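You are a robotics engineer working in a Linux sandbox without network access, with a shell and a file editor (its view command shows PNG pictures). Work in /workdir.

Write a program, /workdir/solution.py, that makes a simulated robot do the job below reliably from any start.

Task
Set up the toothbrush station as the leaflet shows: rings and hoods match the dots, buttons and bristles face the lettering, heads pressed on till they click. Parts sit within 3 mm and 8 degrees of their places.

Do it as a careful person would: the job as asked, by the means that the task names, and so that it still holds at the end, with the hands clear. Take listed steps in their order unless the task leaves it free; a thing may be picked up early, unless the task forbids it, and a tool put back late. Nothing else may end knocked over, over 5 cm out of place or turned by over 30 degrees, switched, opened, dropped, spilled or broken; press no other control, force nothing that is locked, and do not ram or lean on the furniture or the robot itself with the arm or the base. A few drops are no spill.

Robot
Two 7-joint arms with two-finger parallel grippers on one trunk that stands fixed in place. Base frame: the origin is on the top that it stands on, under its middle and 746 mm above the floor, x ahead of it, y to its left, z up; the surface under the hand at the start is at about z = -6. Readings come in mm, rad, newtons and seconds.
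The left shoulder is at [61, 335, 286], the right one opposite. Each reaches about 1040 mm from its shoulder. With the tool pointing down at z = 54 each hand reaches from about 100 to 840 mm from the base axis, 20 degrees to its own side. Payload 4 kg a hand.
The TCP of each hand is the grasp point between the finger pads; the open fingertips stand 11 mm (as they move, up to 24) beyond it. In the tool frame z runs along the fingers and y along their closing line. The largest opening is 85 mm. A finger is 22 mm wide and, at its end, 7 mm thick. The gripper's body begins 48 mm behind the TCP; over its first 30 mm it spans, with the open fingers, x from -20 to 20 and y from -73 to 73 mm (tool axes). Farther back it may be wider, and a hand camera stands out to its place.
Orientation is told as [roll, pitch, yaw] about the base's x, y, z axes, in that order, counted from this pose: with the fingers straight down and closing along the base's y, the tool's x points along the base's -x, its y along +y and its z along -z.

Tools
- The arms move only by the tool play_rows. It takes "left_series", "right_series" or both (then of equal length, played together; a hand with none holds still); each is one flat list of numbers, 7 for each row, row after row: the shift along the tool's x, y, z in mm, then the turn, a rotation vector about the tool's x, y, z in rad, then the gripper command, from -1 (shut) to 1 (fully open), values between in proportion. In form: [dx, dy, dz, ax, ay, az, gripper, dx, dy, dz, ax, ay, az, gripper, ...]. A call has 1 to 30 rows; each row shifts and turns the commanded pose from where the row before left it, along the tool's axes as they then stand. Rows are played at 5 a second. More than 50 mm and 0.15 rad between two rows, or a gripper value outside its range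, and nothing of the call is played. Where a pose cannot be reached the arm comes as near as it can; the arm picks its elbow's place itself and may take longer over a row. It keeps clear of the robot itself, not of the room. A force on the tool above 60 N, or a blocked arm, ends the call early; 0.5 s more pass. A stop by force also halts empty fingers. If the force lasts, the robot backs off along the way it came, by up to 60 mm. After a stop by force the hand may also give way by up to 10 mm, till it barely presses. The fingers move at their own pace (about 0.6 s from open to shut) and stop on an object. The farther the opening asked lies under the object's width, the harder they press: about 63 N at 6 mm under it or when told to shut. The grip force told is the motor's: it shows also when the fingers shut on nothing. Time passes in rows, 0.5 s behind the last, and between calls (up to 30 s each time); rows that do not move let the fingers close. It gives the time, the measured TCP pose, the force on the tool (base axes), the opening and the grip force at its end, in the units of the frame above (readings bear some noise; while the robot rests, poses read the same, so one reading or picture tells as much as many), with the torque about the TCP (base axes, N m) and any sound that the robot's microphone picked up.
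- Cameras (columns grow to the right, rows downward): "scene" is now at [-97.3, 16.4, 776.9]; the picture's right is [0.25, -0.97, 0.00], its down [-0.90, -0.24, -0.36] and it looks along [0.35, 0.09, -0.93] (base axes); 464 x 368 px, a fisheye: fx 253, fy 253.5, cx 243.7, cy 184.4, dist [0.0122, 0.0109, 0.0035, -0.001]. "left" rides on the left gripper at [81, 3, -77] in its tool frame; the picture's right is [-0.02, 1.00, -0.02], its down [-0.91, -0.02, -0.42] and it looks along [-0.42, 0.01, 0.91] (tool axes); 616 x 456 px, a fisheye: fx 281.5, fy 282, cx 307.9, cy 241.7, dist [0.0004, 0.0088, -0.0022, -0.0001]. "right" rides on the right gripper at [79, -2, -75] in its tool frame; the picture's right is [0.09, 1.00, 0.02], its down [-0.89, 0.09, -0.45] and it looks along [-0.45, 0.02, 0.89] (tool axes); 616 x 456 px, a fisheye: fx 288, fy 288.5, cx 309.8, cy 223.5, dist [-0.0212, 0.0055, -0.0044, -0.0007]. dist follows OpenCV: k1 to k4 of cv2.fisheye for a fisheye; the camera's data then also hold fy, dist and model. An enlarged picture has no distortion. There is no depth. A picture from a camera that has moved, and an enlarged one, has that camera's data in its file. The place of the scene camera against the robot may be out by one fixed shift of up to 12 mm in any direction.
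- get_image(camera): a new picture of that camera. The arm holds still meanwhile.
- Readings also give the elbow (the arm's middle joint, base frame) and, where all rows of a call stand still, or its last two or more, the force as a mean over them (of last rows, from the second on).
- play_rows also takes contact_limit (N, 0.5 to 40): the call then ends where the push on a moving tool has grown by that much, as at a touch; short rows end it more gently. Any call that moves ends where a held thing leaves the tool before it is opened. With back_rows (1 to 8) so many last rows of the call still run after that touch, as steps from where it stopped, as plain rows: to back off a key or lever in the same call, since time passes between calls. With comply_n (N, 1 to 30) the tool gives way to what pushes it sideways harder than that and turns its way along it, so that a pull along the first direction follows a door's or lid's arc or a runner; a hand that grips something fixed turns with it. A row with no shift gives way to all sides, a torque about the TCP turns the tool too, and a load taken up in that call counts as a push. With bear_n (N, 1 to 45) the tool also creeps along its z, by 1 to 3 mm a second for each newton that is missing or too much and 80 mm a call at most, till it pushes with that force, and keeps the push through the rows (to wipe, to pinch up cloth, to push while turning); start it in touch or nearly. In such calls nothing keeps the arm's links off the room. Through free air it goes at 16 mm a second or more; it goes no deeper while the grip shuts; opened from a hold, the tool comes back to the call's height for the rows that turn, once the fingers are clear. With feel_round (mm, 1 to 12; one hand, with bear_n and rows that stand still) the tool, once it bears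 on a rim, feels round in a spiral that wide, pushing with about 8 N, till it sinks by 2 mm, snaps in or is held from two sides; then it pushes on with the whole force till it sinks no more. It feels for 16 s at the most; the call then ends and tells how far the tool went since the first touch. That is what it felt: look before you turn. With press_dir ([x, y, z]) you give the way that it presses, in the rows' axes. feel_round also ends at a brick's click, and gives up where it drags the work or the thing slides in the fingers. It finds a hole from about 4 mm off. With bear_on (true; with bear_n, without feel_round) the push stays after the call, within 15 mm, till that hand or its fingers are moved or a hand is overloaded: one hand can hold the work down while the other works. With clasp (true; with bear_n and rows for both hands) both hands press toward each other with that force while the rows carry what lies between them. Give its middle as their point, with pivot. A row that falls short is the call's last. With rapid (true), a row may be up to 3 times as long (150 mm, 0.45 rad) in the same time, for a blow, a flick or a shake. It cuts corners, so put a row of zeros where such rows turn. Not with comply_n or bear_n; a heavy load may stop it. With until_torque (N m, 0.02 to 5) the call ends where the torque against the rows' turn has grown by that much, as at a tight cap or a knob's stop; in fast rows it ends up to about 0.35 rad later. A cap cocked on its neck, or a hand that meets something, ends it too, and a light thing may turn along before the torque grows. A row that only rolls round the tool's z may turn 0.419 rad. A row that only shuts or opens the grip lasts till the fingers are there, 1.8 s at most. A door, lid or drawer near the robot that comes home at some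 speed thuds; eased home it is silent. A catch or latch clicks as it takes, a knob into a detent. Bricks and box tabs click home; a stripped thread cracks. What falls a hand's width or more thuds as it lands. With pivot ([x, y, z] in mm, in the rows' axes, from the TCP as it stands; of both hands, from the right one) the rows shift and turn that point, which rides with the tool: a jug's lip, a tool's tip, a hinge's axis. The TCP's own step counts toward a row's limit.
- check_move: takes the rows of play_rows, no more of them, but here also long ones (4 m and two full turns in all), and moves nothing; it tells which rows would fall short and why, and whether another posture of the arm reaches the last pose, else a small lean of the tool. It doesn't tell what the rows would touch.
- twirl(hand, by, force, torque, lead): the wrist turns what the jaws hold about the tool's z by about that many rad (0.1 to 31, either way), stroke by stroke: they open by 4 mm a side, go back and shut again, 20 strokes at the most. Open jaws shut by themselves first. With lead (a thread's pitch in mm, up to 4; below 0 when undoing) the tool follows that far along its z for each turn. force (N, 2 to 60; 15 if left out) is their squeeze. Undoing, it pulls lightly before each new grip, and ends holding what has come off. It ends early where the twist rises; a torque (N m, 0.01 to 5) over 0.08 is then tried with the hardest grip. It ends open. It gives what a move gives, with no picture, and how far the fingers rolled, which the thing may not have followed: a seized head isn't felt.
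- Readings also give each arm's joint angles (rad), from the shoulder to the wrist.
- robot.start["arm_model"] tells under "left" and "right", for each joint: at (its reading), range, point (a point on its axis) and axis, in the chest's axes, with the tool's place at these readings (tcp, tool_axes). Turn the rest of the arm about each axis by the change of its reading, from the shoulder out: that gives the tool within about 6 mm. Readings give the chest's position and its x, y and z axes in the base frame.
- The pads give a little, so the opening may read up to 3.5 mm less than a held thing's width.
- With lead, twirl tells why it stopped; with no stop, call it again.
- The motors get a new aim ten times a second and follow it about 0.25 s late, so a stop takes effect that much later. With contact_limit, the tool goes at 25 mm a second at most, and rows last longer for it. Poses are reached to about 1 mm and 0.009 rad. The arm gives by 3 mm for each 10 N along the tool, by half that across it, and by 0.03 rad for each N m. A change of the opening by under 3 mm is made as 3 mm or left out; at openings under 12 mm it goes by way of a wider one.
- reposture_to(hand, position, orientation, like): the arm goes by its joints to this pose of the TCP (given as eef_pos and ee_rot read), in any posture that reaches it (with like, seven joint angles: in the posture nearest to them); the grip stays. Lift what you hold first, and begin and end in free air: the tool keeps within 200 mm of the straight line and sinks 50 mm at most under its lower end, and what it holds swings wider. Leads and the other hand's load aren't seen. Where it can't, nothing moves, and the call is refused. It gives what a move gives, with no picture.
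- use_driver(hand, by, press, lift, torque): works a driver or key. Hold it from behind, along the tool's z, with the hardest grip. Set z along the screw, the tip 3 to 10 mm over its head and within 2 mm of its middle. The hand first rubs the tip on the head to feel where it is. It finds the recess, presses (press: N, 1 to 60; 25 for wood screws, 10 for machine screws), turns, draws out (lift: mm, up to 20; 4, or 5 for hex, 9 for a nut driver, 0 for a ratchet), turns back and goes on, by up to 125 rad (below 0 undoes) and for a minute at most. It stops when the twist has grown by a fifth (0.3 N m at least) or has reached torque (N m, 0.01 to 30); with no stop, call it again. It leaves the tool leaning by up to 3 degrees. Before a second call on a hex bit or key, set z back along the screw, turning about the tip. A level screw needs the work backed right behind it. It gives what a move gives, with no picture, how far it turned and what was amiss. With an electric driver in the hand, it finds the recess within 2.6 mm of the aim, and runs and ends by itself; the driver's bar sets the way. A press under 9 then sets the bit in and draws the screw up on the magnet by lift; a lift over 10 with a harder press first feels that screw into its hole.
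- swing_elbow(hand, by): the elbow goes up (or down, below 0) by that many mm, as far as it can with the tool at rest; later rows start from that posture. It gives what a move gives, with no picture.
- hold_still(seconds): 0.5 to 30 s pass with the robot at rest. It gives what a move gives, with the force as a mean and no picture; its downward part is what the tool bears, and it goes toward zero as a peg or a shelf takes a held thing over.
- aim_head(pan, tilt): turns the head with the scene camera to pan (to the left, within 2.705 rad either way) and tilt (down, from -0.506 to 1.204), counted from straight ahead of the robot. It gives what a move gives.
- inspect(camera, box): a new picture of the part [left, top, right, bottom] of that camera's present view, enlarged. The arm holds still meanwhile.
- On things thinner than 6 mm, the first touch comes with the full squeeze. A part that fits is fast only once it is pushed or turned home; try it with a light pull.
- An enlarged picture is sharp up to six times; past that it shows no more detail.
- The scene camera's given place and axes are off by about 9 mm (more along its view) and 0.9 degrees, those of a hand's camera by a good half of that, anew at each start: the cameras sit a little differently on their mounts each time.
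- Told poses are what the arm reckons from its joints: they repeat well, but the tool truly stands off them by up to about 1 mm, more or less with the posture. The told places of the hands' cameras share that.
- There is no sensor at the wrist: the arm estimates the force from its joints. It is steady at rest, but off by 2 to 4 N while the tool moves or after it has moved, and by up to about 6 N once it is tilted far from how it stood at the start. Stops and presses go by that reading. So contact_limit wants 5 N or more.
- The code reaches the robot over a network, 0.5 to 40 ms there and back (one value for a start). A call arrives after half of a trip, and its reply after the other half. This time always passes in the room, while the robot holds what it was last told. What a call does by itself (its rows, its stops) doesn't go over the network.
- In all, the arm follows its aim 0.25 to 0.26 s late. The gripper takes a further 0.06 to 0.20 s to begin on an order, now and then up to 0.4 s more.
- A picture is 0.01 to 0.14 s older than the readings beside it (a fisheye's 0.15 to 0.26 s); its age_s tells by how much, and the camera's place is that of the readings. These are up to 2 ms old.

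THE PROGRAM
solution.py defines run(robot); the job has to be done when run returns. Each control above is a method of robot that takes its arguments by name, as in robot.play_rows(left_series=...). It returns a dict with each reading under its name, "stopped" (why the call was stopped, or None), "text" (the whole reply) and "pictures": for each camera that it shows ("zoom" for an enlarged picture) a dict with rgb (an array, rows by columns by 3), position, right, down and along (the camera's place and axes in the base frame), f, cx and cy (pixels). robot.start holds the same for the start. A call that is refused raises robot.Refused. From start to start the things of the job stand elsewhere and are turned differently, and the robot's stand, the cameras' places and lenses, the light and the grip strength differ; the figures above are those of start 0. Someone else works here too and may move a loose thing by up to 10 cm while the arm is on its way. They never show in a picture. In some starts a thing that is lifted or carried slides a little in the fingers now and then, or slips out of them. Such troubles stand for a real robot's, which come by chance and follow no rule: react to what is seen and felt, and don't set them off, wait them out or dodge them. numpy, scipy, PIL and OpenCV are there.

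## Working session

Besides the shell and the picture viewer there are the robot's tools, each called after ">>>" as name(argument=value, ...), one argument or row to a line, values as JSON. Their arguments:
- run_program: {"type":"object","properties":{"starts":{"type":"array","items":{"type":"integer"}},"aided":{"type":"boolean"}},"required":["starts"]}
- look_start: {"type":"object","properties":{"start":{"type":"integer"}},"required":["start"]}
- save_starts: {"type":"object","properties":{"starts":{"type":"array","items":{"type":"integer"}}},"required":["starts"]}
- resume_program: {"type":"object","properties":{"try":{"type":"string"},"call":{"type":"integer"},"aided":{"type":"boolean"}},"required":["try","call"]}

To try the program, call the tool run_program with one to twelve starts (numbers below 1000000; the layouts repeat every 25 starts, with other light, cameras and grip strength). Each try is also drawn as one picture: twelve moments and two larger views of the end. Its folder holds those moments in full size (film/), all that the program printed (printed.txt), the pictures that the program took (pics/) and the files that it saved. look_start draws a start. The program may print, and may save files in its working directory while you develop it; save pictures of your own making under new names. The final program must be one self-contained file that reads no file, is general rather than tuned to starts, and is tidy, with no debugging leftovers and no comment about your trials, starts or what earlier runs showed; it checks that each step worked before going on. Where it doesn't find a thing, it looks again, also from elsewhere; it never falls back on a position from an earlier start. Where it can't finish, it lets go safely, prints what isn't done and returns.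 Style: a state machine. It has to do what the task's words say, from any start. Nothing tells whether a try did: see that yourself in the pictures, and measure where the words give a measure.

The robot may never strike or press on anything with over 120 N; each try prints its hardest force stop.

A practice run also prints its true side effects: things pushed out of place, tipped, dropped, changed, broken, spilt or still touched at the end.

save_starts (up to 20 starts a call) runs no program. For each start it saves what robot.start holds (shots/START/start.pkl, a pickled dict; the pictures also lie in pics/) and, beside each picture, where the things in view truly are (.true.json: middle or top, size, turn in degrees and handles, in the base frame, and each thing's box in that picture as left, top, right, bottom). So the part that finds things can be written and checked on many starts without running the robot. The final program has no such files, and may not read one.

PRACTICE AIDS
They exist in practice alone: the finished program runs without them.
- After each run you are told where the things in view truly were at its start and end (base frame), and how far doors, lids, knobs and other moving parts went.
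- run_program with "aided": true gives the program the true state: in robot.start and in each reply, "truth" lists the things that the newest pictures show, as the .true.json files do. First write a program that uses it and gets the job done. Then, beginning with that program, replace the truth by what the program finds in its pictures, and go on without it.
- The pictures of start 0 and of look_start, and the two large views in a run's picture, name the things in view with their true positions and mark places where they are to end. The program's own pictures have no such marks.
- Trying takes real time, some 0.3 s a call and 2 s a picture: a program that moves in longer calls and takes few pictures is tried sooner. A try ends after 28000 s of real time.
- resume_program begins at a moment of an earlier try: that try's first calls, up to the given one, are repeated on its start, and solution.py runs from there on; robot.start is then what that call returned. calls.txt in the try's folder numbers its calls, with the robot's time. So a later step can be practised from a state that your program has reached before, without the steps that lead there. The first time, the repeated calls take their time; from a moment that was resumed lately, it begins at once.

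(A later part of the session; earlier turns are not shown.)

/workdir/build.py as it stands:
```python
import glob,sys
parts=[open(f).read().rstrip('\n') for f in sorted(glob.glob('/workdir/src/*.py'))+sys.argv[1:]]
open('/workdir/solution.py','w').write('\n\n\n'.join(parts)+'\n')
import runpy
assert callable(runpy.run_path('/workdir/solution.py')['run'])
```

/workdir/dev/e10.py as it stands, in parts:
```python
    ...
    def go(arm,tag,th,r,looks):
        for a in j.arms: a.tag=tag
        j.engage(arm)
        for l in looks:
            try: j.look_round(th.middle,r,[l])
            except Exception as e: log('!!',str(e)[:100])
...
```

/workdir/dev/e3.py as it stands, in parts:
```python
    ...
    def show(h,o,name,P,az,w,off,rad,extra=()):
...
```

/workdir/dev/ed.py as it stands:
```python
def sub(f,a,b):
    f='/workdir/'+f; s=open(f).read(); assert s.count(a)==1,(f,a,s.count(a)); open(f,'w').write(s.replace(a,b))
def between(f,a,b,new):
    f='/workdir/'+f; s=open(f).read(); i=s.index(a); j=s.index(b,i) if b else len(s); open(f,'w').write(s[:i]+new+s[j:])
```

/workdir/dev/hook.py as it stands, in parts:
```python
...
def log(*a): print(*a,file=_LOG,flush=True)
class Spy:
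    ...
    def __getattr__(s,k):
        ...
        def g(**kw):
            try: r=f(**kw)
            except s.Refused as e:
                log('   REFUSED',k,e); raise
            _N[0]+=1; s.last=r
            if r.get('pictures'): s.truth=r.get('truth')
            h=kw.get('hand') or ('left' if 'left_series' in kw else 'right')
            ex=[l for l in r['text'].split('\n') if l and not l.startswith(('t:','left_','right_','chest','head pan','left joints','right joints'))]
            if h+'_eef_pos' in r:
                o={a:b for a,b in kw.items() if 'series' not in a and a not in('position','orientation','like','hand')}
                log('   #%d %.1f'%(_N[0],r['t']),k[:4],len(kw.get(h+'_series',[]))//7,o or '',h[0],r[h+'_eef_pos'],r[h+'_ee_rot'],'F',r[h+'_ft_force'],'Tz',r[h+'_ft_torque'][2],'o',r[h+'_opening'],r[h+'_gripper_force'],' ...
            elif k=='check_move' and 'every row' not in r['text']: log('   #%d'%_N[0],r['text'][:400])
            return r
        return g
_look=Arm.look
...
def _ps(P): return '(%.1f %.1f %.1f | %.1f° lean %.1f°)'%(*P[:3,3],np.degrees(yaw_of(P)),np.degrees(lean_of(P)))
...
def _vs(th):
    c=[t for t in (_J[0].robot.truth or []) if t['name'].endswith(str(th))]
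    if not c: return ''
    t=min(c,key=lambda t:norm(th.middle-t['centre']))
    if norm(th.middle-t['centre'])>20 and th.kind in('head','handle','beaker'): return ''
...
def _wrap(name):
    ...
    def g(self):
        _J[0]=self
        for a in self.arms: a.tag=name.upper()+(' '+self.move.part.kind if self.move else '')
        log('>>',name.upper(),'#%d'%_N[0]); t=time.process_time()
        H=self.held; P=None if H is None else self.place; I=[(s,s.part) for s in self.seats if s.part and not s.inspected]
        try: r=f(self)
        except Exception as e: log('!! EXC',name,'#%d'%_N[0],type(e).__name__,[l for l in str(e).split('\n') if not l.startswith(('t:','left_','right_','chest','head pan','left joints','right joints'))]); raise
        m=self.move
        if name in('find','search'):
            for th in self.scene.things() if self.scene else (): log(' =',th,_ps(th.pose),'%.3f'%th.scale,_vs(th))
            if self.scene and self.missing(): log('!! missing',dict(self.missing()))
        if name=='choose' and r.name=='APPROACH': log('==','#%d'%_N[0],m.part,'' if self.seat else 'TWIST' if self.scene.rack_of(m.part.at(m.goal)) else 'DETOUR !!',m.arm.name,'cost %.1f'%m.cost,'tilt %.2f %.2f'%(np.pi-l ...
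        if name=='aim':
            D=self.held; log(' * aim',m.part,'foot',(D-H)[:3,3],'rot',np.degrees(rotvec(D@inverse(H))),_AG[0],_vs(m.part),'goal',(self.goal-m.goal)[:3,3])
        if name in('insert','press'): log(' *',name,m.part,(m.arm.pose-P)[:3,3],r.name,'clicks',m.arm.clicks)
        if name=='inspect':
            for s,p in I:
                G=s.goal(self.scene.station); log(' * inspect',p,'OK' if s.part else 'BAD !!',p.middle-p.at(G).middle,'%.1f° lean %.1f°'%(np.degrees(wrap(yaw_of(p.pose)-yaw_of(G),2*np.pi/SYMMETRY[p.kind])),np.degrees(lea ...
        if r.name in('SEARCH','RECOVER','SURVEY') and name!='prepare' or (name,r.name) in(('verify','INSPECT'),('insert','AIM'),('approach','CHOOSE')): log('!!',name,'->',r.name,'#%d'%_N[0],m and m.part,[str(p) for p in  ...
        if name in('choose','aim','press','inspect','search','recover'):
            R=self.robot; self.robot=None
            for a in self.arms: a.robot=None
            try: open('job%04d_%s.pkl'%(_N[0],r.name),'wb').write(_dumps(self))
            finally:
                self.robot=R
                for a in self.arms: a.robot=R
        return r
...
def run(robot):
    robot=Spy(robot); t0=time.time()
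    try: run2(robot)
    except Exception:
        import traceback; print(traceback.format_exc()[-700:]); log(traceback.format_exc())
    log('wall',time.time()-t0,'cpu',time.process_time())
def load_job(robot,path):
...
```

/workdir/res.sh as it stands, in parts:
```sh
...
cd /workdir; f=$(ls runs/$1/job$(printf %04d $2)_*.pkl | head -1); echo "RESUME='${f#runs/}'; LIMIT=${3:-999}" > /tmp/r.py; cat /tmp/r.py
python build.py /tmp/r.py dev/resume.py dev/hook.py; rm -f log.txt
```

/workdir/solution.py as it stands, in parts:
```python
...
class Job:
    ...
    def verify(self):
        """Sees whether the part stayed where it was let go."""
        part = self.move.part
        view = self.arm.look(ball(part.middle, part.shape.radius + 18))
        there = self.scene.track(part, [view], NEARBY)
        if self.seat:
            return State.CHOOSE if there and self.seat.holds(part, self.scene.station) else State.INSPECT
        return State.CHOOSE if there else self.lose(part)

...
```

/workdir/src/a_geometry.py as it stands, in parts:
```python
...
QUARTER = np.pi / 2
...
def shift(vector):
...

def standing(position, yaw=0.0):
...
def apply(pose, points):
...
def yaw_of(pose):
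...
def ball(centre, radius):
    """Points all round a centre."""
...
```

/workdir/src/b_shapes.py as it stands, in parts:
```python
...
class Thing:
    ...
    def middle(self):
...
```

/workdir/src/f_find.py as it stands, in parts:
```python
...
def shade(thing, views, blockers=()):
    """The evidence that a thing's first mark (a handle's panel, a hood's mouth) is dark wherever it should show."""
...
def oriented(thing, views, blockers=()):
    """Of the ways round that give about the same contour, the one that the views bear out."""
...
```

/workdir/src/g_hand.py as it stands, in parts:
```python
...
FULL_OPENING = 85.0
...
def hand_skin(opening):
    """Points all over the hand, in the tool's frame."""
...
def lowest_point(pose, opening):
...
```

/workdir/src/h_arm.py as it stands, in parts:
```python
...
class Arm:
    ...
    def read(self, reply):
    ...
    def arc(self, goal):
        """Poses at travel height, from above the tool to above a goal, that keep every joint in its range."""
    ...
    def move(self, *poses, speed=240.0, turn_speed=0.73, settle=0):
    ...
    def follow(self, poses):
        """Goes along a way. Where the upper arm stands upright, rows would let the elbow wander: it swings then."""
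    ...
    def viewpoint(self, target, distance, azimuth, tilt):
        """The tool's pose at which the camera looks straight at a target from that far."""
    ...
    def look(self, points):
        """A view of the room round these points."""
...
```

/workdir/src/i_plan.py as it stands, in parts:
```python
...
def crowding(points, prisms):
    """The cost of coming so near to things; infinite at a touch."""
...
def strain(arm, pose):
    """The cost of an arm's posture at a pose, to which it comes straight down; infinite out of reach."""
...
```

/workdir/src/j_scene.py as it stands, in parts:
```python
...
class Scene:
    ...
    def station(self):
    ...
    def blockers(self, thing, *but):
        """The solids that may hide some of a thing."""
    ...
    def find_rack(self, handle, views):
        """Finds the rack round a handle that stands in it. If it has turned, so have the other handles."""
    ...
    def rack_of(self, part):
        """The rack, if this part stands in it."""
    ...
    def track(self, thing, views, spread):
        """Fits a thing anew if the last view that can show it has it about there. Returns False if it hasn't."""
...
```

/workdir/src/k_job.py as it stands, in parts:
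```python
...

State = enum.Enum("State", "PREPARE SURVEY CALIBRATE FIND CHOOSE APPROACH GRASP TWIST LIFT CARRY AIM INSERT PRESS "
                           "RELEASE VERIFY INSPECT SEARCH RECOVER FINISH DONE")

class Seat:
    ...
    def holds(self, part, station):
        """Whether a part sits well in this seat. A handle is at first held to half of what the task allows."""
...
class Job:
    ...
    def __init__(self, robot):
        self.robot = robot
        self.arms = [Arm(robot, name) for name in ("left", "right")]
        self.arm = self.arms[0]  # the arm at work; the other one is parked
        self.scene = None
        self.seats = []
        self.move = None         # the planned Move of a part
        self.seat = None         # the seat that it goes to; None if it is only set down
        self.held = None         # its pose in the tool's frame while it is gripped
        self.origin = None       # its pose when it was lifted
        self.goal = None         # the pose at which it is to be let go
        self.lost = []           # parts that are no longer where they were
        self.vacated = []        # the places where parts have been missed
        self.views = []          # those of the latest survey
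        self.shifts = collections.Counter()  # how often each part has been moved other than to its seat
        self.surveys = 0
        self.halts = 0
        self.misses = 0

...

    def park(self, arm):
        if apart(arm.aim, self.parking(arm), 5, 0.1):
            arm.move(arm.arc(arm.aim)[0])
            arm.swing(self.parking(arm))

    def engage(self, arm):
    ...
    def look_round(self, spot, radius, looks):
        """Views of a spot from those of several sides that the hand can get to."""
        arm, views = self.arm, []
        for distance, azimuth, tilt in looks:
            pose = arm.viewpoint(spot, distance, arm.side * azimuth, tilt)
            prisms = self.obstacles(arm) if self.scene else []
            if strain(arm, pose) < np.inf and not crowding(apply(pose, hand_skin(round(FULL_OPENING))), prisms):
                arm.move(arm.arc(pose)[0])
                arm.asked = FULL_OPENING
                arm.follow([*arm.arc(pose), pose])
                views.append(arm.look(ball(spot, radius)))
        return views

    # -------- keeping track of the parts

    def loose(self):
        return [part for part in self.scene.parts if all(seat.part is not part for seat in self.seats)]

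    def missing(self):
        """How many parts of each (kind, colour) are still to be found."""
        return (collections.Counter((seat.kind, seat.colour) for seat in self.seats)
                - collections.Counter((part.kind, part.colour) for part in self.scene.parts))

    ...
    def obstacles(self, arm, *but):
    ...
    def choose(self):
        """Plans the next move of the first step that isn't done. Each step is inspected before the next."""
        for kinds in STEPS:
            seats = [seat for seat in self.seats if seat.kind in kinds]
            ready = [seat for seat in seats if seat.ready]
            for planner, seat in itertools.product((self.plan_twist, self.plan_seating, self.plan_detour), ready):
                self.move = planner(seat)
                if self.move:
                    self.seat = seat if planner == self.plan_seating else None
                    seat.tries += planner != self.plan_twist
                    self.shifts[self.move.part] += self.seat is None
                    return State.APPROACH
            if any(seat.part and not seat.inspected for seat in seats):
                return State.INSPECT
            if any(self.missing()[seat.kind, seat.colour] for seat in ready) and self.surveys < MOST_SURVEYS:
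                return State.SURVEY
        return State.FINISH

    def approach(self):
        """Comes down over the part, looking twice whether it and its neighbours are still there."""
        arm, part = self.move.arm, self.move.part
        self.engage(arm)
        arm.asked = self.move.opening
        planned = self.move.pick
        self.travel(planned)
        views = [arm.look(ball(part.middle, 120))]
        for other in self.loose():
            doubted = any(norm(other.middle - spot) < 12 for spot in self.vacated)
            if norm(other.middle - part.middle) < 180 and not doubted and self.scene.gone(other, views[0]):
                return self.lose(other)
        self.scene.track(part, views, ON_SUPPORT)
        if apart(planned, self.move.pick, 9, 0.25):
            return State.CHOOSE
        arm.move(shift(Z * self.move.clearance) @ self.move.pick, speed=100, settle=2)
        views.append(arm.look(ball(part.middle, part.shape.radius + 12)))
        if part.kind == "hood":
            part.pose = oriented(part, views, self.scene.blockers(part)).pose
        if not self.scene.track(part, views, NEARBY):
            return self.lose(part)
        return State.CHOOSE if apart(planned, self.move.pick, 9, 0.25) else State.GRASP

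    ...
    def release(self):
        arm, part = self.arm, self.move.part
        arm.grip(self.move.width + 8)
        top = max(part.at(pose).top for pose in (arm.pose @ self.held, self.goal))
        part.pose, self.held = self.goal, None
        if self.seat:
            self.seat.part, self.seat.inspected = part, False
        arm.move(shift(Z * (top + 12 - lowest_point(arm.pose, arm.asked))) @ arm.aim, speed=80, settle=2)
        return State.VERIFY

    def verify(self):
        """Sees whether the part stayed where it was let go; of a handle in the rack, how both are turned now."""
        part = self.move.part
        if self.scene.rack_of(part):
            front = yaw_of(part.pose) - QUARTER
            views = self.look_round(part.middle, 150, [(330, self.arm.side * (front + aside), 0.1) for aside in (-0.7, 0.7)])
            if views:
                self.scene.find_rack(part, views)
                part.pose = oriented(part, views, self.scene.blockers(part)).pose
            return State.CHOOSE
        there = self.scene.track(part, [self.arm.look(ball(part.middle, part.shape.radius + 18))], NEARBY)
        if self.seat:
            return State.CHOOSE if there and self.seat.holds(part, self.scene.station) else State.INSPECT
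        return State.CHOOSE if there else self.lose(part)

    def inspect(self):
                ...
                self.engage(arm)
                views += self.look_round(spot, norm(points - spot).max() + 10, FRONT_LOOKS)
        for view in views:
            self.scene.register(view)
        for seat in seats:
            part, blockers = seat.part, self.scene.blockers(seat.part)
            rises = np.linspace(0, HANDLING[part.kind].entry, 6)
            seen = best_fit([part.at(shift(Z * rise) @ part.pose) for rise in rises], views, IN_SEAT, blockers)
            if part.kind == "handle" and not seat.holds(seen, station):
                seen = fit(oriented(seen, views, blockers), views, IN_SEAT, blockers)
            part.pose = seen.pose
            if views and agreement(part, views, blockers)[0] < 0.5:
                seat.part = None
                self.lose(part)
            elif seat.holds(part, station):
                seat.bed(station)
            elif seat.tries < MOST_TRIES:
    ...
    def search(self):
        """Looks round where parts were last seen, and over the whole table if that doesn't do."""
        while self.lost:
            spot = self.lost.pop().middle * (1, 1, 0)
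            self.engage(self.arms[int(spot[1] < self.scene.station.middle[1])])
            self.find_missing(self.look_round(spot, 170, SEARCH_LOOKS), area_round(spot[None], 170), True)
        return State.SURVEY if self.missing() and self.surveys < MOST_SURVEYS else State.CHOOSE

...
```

```bash
cd /workdir/dev && python - <<'E'
from ed import *
J='src/k_job.py'
sub(J,'''"PREPARE SURVEY CALIBRATE FIND CHOOSE APPROACH GRASP TWIST LIFT CARRY AIM INSERT PRESS "
                           "RELEASE VERIFY''','''"PREPARE SURVEY CALIBRATE FIND CHOOSE EXAMINE APPROACH GRASP TWIST LIFT CARRY AIM "
                           "INSERT PRESS RELEASE VERIFY''')
between(J,'''        for distance, azimuth, tilt in looks:''','''    # -------- keeping track''','''        prisms = self.obstacles(arm) if self.scene else []
        for distance, azimuth, tilt in looks:
            straight = arm.viewpoint(spot, distance, arm.side * azimuth, tilt)
            lens = (straight @ arm.mount)[:3, 3]
            for pose in (standing(lens, aside) @ shift(-lens) @ straight for aside in (0, 0.6, -0.6, 1.2, -1.2)):
                if strain(arm, pose) < np.inf and not crowding(apply(pose, hand_skin(round(FULL_OPENING))), prisms):
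                    arm.move(arm.arc(pose)[0])
                    arm.asked = FULL_OPENING
                    arm.follow([*arm.arc(pose), pose])
                    views.append(arm.look(ball(spot, radius)))
                    break
        return views

''')
sub(J,'''        self.vacated = []        # the places where parts have been missed
''','''        self.vacated = []        # the places where parts have been missed
        self.examined = set()    # the handles of which it is known how they are turned
''')
sub(J,'''    def missing(self):''','''    def unexamined(self):
        return [part for part in self.loose() if part.kind == "handle" and part not in self.examined]

    def missing(self):''')
sub(J,'''    def park(self, arm):''','''    def nearer(self, spot):
        return self.arms[int(spot[1] < self.scene.station.middle[1])]

    def park(self, arm):''')
sub(J,"self.engage(self.arms[int(spot[1] < self.scene.station.middle[1])])","self.engage(self.nearer(spot))")
sub(J,'''            ready = [seat for seat in seats if seat.ready]
''','''            ready = [seat for seat in seats if seat.ready]
            if ready and "handle" in kinds and self.unexamined():
                return State.EXAMINE
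''')
sub(J,'''    def approach(self):''','''    def examine(self):
        """Sees how a handle and its rack are turned: from its front, or from all sides if its panel doesn't show."""
        part = self.unexamined()[0]
        self.examined.add(part)
        self.engage(self.nearer(part.middle))
        front, views = yaw_of(part.pose) - QUARTER, []
        for asides in ((-0.6, 0.6), (1.9, 3.1, 4.4)):
            views += self.look_round(part.middle, 130, [(330, self.arm.side * (front + aside), 0.15) for aside in asides])
            if views and self.scene.rack_of(part):
                self.scene.find_rack(part, views)
            part.pose = oriented(part, views, self.scene.blockers(part)).pose
            if shade(part, views, self.scene.blockers(part)) > 0.4:
                break
        return State.CHOOSE

    def approach(self):''')
between(J,'''        """Sees whether the part stayed where it was let go; of''','''        there = self.scene.track(part, [self.arm.look''','''        """Sees whether the part stayed where it was let go."""
        part = self.move.part
''')
sub(J,'''        arm.move(shift(Z * (top + 12 - lowest_point(arm.pose, arm.asked))) @ arm.aim, speed=80, settle=2)
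        return State.VERIFY''','''        self.examined.discard(part)
        arm.move(shift(Z * (top + 12 - lowest_point(arm.pose, arm.asked))) @ arm.aim, speed=80, settle=2)
        return State.CHOOSE if self.scene.rack_of(part) else State.VERIFY''')
sub(J,'''            if part.kind == "handle" and not seat.holds(seen, station):''','''            if part.kind == "handle" and not (seat.holds(seen, station) and shade(seen, views, blockers) > 0.2):''')
sub('dev/hook.py',"        if name=='aim':","        if name=='examine': log(' * examine',[(_ps(p.pose),_vs(p)) for p in U[:1]],'rack',_ps(self.scene.props['rack'].pose) if 'rack' in self.scene.props else '')\n        if name=='aim':")
sub('dev/hook.py',"        H=self.held;","        U=self.unexamined() if self.scene else []; H=self.held;")
E
cd .. && python build.py dev/hook.py; rm -f log.txt
```

```text
(no output)
```

>>> run_program(
  starts=[25,27,28,30,31,32],
  aided=true,
)

```text
start 25: the program ran to its end; ended at 128 s after 96 calls; force stops 0; side effects: none; picture: runs/027_start25/film.png
truly, at the start (base frame, mm): toothbrush handle middle [209.0, 358.0, 83.0], turned -160.0 degrees; red ring middle [340.0, -335.0, 9.0], turned -38.0 degrees; red hood middle [236.0, -459.0, 9.0], turned 20.0 degrees; toothbrush handle middle [197.0, 301.0, 83.0], turned -134.0 degrees; yellow ring middle [325.0, -243.0, -1.0], turned -124.0 degrees; yellow hood middle [392.0, -116.0, 9.0], turned -3.0 degrees; toothbrush handle middle [185.0, 245.0, 83.0], turned 80.0 degrees; green ring middle [553.0, -370.0, -1.0], turned 92.0 degrees; green hood middle [377.0, -485.0, 19.0], turned 141.0 degrees; toothbrush handle middle [173.0, 189.0, 83.0], turned 46.0 degrees; blue ring middle [174.0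, -69.0, -1.0], turned -101.0 degrees; blue hood middle [148.0, -384.0, 9.0], turned 66.0 degrees; rinsing beaker middle [390.0, 494.0, 35.0], turned 147.0 degrees; rinsing beaker middle [364.0, 268.0, 35.0], turned -56.0 degrees; floss tray middle [20.0, -139.0, 12.0], turned 104.0 degrees; sand timer middle [437.0, 9.0, 31.0], turned -126.0 degrees
truly, at the end (base frame, mm): toothbrush handle middle [209.0, 358.0, 83.0], turned -160.0 degrees; red ring middle [340.0, -335.0, 9.0], turned -38.0 degrees; red hood middle [236.0, -459.0, 9.0], turned 20.0 degrees; toothbrush handle middle [197.0, 301.0, 83.0], turned -134.0 degrees; yellow ring middle [325.0, -243.0, -1.0], turned -124.0 degrees; yellow hood middle [392.0, -116.0, 9.0], turned -3.0 degrees; toothbrush handle middle [185.0, 245.0, 83.0], turned 80.0 degrees; green ring middle [553.0, -370.0, -1.0], turned 92.0 degrees; green hood middle [377.0, -485.0, 19.0], turned 141.0 degrees; toothbrush handle middle [173.0, 189.0, 83.0], turned 46.0 degrees; blue ring middle [174.0, -69.0, -1.0], turned -101.0 degrees; blue hood middle [148.0, -384.0, 9.0], turned 66.0 degrees; rinsing beaker middle [390.0, 494.0, 35.0], turned 147.0 degrees; rinsing beaker middle [364.0, 268.0, 35.0], turned -56.0 degrees; floss tray middle [20.0, -139.0, 12.0], turned 104.0 degrees; sand timer middle [437.0, 9.0, 31.0], turned -126.0 degrees
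Traceback (most recent call last):
  File "solution.py", line 2107, in run
    try: run2(robot)
         ~~~~^^^^^^^
  File "solution.py", line 2017, in run
    Job(robot).run()
    ~~~~~~~~~~~~~~^^
  File "solution.py", line 1567, in run
    state = getattr(self, state.name.lower())()
  File "solution.py", line 2070, in g
    for th in self.scene.things() if self.scene else (): log(' =',th,_ps(th.pose),'%.3f'%th.scale,_vs(th))
                                                                                  ~~~~~~^~~~~~~~~
TypeError: only length-1 arrays can be converted to Python scalars

start 27: the program ran to its end; ended at 133 s after 95 calls; force stops 0; side effects: none; picture: runs/027_start27/film.png
truly, at the start (base frame, mm): toothbrush handle middle [305.0, 289.0, 74.0], turned 81.0 degrees; red ring middle [331.0, -489.0, -6.0], turned -156.0 degrees; red hood middle [203.0, -540.0, 4.0], turned 17.0 degrees; toothbrush handle middle [294.0, 236.0, 74.0], turned 137.0 degrees; yellow ring middle [411.0, -443.0, -6.0], turned 136.0 degrees; yellow hood middle [74.0, -473.0, 4.0], turned -148.0 degrees; toothbrush handle middle [282.0, 183.0, 74.0], turned -90.0 degrees; green ring middle [194.0, -445.0, 4.0], turned 46.0 degrees; green hood middle [188.0, -486.0, 14.0], turned 91.0 degrees; toothbrush handle middle [271.0, 130.0, 74.0], turned -153.0 degrees; blue ring middle [361.0, -181.0, -6.0], turned -76.0 degrees; blue hood middle [355.0, -272.0, 4.0], turned -108.0 degrees; rinsing beaker middle [431.0, 212.0, 28.0], turned 45.0 degrees; rinsing beaker middle [402.0, 94.0, 28.0], turned 86.0 degrees; floss tray middle [334.0, -403.0, 7.0], turned -109.0 degrees; sand timer middle [115.0, 122.0, 25.0], turned 36.0 degrees
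truly, at the end (base frame, mm): toothbrush handle middle [305.0, 289.0, 74.0], turned 81.0 degrees; red ring middle [331.0, -489.0, -6.0], turned -156.0 degrees; red hood middle [203.0, -540.0, 4.0], turned 17.0 degrees; toothbrush handle middle [294.0, 236.0, 74.0], turned 137.0 degrees; yellow ring middle [411.0, -443.0, -6.0], turned 136.0 degrees; yellow hood middle [74.0, -473.0, 4.0], turned -148.0 degrees; toothbrush handle middle [282.0, 183.0, 74.0], turned -90.0 degrees; green ring middle [194.0, -445.0, 4.0], turned 46.0 degrees; green hood middle [188.0, -486.0, 14.0], turned 91.0 degrees; toothbrush handle middle [271.0, 130.0, 74.0], turned -153.0 degrees; blue ring middle [361.0, -181.0, -6.0], turned -76.0 degrees; blue hood middle [355.0, -272.0, 4.0], turned -108.0 degrees; rinsing beaker middle [431.0, 212.0, 28.0], turned 45.0 degrees; rinsing beaker middle [402.0, 94.0, 28.0], turned 86.0 degrees; floss tray middle [334.0, -403.0, 7.0], turned -109.0 degrees; sand timer middle [115.0, 122.0, 25.0], turned 36.0 degrees
Traceback (most recent call last):
  File "solution.py", line 2107, in run
    try: run2(robot)
         ~~~~^^^^^^^
  File "solution.py", line 2017, in run
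    Job(robot).run()
    ~~~~~~~~~~~~~~^^
  File "solution.py", line 1567, in run
    state = getattr(self, state.name.lower())()
  File "solution.py", line 2070, in g
    for th in self.scene.things() if self.scene else (): log(' =',th,_ps(th.pose),'%.3f'%th.scale,_vs(th))
                                                                                  ~~~~~~^~~~~~~~~
TypeError: only length-1 arrays can be converted to Python scalars

start 28: the program ran to its end; ended at 128 s after 97 calls; force stops 0; side effects: none; picture: runs/027_start28/film.png
truly, at the start (base frame, mm): toothbrush handle middle [270.0, 347.0, 78.0], turned 2.0 degrees; red ring middle [385.0, -374.0, 2.0], turned -33.0 degrees; red hood middle [125.0, -417.0, 11.0], turned -162.0 degrees; toothbrush handle middle [261.0, 296.0, 78.0], turned -14.0 degrees; yellow ring middle [405.0, -512.0, 2.0], turned -131.0 degrees; yellow hood middle [241.0, -332.0, 21.0], turned -86.0 degrees; toothbrush handle middle [252.0, 244.0, 78.0], turned -177.0 degrees; green ring middle [515.0, -394.0, 2.0], turned 11.0 degrees; green hood middle [108.0, -139.0, 11.0], turned 119.0 degrees; toothbrush handle middle [242.0, 193.0, 78.0], turned -19.0 degrees; blue ring middle [323.0, -556.0, 2.0], turned 160.0 degrees; blue hood middle [377.0, -324.0, 11.0], turned -83.0 degrees; rinsing beaker middle [103.0, 224.0, 34.0], turned 131.0 degrees; rinsing beaker middle [351.0, 235.0, 34.0], turned -23.0 degrees; floss tray middle [11.0, -199.0, 14.0], turned -109.0 degrees; sand timer middle [456.0, 294.0, 31.0], turned -102.0 degrees
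truly, at the end (base frame, mm): toothbrush handle middle [270.0, 347.0, 78.0], turned 2.0 degrees; red ring middle [385.0, -374.0, 2.0], turned -33.0 degrees; red hood middle [125.0, -417.0, 11.0], turned -162.0 degrees; toothbrush handle middle [261.0, 296.0, 78.0], turned -14.0 degrees; yellow ring middle [405.0, -512.0, 2.0], turned -131.0 degrees; yellow hood middle [241.0, -332.0, 21.0], turned -86.0 degrees; toothbrush handle middle [252.0, 244.0, 78.0], turned -177.0 degrees; green ring middle [515.0, -394.0, 2.0], turned 11.0 degrees; green hood middle [108.0, -139.0, 11.0], turned 119.0 degrees; toothbrush handle middle [242.0, 193.0, 78.0], turned -19.0 degrees; blue ring middle [323.0, -556.0, 2.0], turned 160.0 degrees; blue hood middle [377.0, -324.0, 11.0], turned -83.0 degrees; rinsing beaker middle [103.0, 224.0, 34.0], turned 131.0 degrees; rinsing beaker middle [351.0, 235.0, 34.0], turned -23.0 degrees; floss tray middle [11.0, -199.0, 14.0], turned -109.0 degrees; sand timer middle [456.0, 294.0, 31.0], turned -102.0 degrees
Traceback (most recent call last):
  File "solution.py", line 2107, in run
    try: run2(robot)
         ~~~~^^^^^^^
  File "solution.py", line 2017, in run
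    Job(robot).run()
    ~~~~~~~~~~~~~~^^
  File "solution.py", line 1567, in run
    state = getattr(self, state.name.lower())()
  File "solution.py", line 2070, in g
    for th in self.scene.things() if self.scene else (): log(' =',th,_ps(th.pose),'%.3f'%th.scale,_vs(th))
                                                                                  ~~~~~~^~~~~~~~~
TypeError: only length-1 arrays can be converted to Python scalars

start 30: the program ran to its end; ended at 138 s after 98 calls; force stops 0; side effects: none; picture: runs/027_start30/film.png
truly, at the start (base frame, mm): toothbrush handle middle [261.0, 445.0, 76.0], turned 113.0 degrees; red ring middle [430.0, -172.0, -1.0], turned 175.0 degrees; red hood middle [301.0, -441.0, 18.0], turned -30.0 degrees; toothbrush handle middle [268.0, 393.0, 76.0], turned 128.0 degrees; yellow ring middle [303.0, -228.0, 8.0], turned -179.0 degrees; yellow hood middle [212.0, -359.0, 8.0], turned -1.0 degrees; toothbrush handle middle [275.0, 340.0, 76.0], turned 82.0 degrees; green ring middle [191.0, -268.0, -1.0], turned -49.0 degrees; green hood middle [205.0, -457.0, 8.0], turned 105.0 degrees; toothbrush handle middle [282.0, 288.0, 76.0], turned -170.0 degrees; blue ring middle [377.0, -227.0, 8.0], turned -78.0 degrees; blue hood middle [223.0, -244.0, 4.0], turned 153.0 degrees; rinsing beaker middle [433.0, 489.0, 31.0], turned 42.0 degrees; rinsing beaker middle [338.0, 422.0, 31.0], turned -20.0 degrees; floss tray middle [505.0, -220.0, 11.0], turned -101.0 degrees; sand timer middle [179.0, -16.0, 29.0], turned 127.0 degrees
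truly, at the end (base frame, mm): toothbrush handle middle [261.0, 445.0, 76.0], turned 113.0 degrees; red ring middle [430.0, -172.0, -1.0], turned 175.0 degrees; red hood middle [301.0, -441.0, 18.0], turned -30.0 degrees; toothbrush handle middle [268.0, 393.0, 76.0], turned 128.0 degrees; yellow ring middle [303.0, -228.0, 8.0], turned -179.0 degrees; yellow hood middle [212.0, -359.0, 8.0], turned -1.0 degrees; toothbrush handle middle [275.0, 340.0, 76.0], turned 82.0 degrees; green ring middle [191.0, -268.0, -1.0], turned -49.0 degrees; green hood middle [205.0, -457.0, 8.0], turned 105.0 degrees; toothbrush handle middle [282.0, 288.0, 76.0], turned -170.0 degrees; blue ring middle [377.0, -227.0, 8.0], turned -78.0 degrees; blue hood middle [223.0, -244.0, 4.0], turned 153.0 degrees; rinsing beaker middle [433.0, 489.0, 31.0], turned 42.0 degrees; rinsing beaker middle [338.0, 422.0, 31.0], turned -20.0 degrees; floss tray middle [505.0, -220.0, 11.0], turned -101.0 degrees; sand timer middle [179.0, -16.0, 29.0], turned 127.0 degrees
Traceback (most recent call last):
  File "solution.py", line 2107, in run
    try: run2(robot)
         ~~~~^^^^^^^
  File "solution.py", line 2017, in run
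    Job(robot).run()
    ~~~~~~~~~~~~~~^^
  File "solution.py", line 1567, in run
    state = getattr(self, state.name.lower())()
  File "solution.py", line 2070, in g
    for th in self.scene.things() if self.scene else (): log(' =',th,_ps(th.pose),'%.3f'%th.scale,_vs(th))
                                                                                  ~~~~~~^~~~~~~~~
TypeError: only length-1 arrays can be converted to Python scalars

start 31: the program ran to its end; ended at 124 s after 94 calls; force stops 0; side effects: none; picture: runs/027_start31/film.png
truly, at the start (base frame, mm): toothbrush handle middle [221.0, 325.0, 82.0], turned -79.0 degrees; red hood middle [126.0, -112.0, 14.0], turned 24.0 degrees; toothbrush handle middle [202.0, 275.0, 82.0], turned -103.0 degrees; yellow ring middle [370.0, -305.0, 4.0], turned 172.0 degrees; yellow hood middle [124.0, -232.0, 14.0], turned 63.0 degrees; toothbrush handle middle [182.0, 226.0, 82.0], turned -119.0 degrees; green ring middle [104.0, -60.0, 4.0], turned 80.0 degrees; green hood middle [236.0, -517.0, 14.0], turned -2.0 degrees; toothbrush handle middle [163.0, 176.0, 82.0], turned 12.0 degrees; blue ring middle [151.0, -278.0, 14.0], turned 43.0 degrees; blue hood middle [326.0, -388.0, 14.0], turned 70.0 degrees; rinsing beaker middle [387.0, 133.0, 37.0], turned -67.0 degrees; rinsing beaker middle [482.0, 333.0, 37.0], turned -174.0 degrees; floss tray middle [386.0, -81.0, 16.0], turned 95.0 degrees; sand timer middle [393.0, 218.0, 34.0], turned -68.0 degrees; brush head middle [265.0, -328.0, 47.0], turned -80.0 degrees
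truly, at the end (base frame, mm): toothbrush handle middle [221.0, 325.0, 82.0], turned -79.0 degrees; red ring middle [33.0, -238.0, 4.0], turned -111.0 degrees; red hood middle [126.0, -112.0, 14.0], turned 24.0 degrees; toothbrush handle middle [202.0, 275.0, 82.0], turned -103.0 degrees; yellow ring middle [370.0, -305.0, 4.0], turned 172.0 degrees; yellow hood middle [124.0, -232.0, 14.0], turned 63.0 degrees; toothbrush handle middle [182.0, 226.0, 82.0], turned -119.0 degrees; green ring middle [104.0, -60.0, 4.0], turned 80.0 degrees; green hood middle [236.0, -517.0, 14.0], turned -2.0 degrees; toothbrush handle middle [163.0, 176.0, 82.0], turned 12.0 degrees; blue ring middle [151.0, -278.0, 14.0], turned 43.0 degrees; blue hood middle [326.0, -388.0, 14.0], turned 70.0 degrees; rinsing beaker middle [387.0, 133.0, 37.0], turned -67.0 degrees; rinsing beaker middle [482.0, 333.0, 37.0], turned -174.0 degrees; floss tray middle [386.0, -81.0, 16.0], turned 95.0 degrees; sand timer middle [393.0, 218.0, 34.0], turned -68.0 degrees
Traceback (most recent call last):
  File "solution.py", line 2107, in run
    try: run2(robot)
         ~~~~^^^^^^^
  File "solution.py", line 2017, in run
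    Job(robot).run()
    ~~~~~~~~~~~~~~^^
  File "solution.py", line 1567, in run
    state = getattr(self, state.name.lower())()
  File "solution.py", line 2070, in g
    for th in self.scene.things() if self.scene else (): log(' =',th,_ps(th.pose),'%.3f'%th.scale,_vs(th))
                                                                                  ~~~~~~^~~~~~~~~
TypeError: only length-1 arrays can be converted to Python scalars

start 32: the program ran to its end; ended at 129 s after 96 calls; force stops 0; side effects: none; picture: runs/027_start32/film.png
truly, at the start (base frame, mm): toothbrush handle middle [207.0, 356.0, 77.0], turned -80.0 degrees; red ring middle [168.0, -504.0, -3.0], turned 94.0 degrees; red hood middle [486.0, -283.0, 7.0], turned -158.0 degrees; toothbrush handle middle [198.0, 302.0, 77.0], turned 130.0 degrees; yellow ring middle [364.0, -180.0, -3.0], turned 23.0 degrees; yellow hood middle [414.0, -296.0, 7.0], turned -5.0 degrees; toothbrush handle middle [190.0, 248.0, 77.0], turned 108.0 degrees; green ring middle [319.0, -581.0, -3.0], turned -65.0 degrees; green hood middle [473.0, -433.0, 7.0], turned -84.0 degrees; toothbrush handle middle [181.0, 194.0, 77.0], turned -114.0 degrees; blue ring middle [253.0, -509.0, -3.0], turned 107.0 degrees; blue hood middle [170.0, -377.0, 7.0], turned -11.0 degrees; rinsing beaker middle [342.0, 362.0, 31.0], turned -20.0 degrees; rinsing beaker middle [385.0, 283.0, 31.0], turned -42.0 degrees; floss tray middle [55.0, -156.0, 9.0], turned 32.0 degrees; sand timer middle [40.0, 124.0, 28.0], turned 94.0 degrees
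truly, at the end (base frame, mm): toothbrush handle middle [207.0, 356.0, 77.0], turned -80.0 degrees; red ring middle [168.0, -504.0, -3.0], turned 94.0 degrees; red hood middle [486.0, -283.0, 7.0], turned -158.0 degrees; toothbrush handle middle [198.0, 302.0, 77.0], turned 130.0 degrees; yellow ring middle [364.0, -180.0, -3.0], turned 23.0 degrees; yellow hood middle [414.0, -296.0, 7.0], turned -5.0 degrees; toothbrush handle middle [190.0, 248.0, 77.0], turned 108.0 degrees; green ring middle [319.0, -581.0, -3.0], turned -65.0 degrees; green hood middle [473.0, -433.0, 7.0], turned -84.0 degrees; toothbrush handle middle [181.0, 194.0, 77.0], turned -114.0 degrees; blue ring middle [253.0, -509.0, -3.0], turned 107.0 degrees; blue hood middle [170.0, -377.0, 7.0], turned -11.0 degrees; rinsing beaker middle [342.0, 362.0, 31.0], turned -20.0 degrees; rinsing beaker middle [385.0, 283.0, 31.0], turned -42.0 degrees; floss tray middle [55.0, -156.0, 9.0], turned 32.0 degrees; sand timer middle [40.0, 124.0, 28.0], turned 94.0 degrees
Traceback (most recent call last):
  File "solution.py", line 2107, in run
    try: run2(robot)
         ~~~~^^^^^^^
  File "solution.py", line 2017, in run
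    Job(robot).run()
    ~~~~~~~~~~~~~~^^
  File "solution.py", line 1567, in run
    state = getattr(self, state.name.lower())()
  File "solution.py", line 2070, in g
    for th in self.scene.things() if self.scene else (): log(' =',th,_ps(th.pose),'%.3f'%th.scale,_vs(th))
                                                                                  ~~~~~~^~~~~~~~~
TypeError: only length-1 arrays can be converted to Python scalars
```

```bash
cd /workdir/dev && python - <<'E'
from ed import *
sub('dev/hook.py',"'%.3f'%th.scale","np.round(th.scale,3)")
s=open('hook.py').read()
i=s.index("        if name in('find','search'):"); j=s.index("        return r\n    setattr")
body=s[i:j]
s=s[:i]+"        try:\n"+''.join('  '+l+'\n' for l in body.splitlines())+"        except Exception:\n          import traceback; log('!! HOOK',traceback.format_exc())\n"+s[j:]
s=s.replace("print(traceback.format_exc()[-700:])","print(traceback.format_exc()[-300:])")
open('hook.py','w').write(s)
E
cd .. && rm -rf runs/027_* && python build.py dev/hook.py; rm -f log.txt; df -h /workdir | tail -1
```

```text
/dev/vda        252G  4.9G   77G   6% /
```

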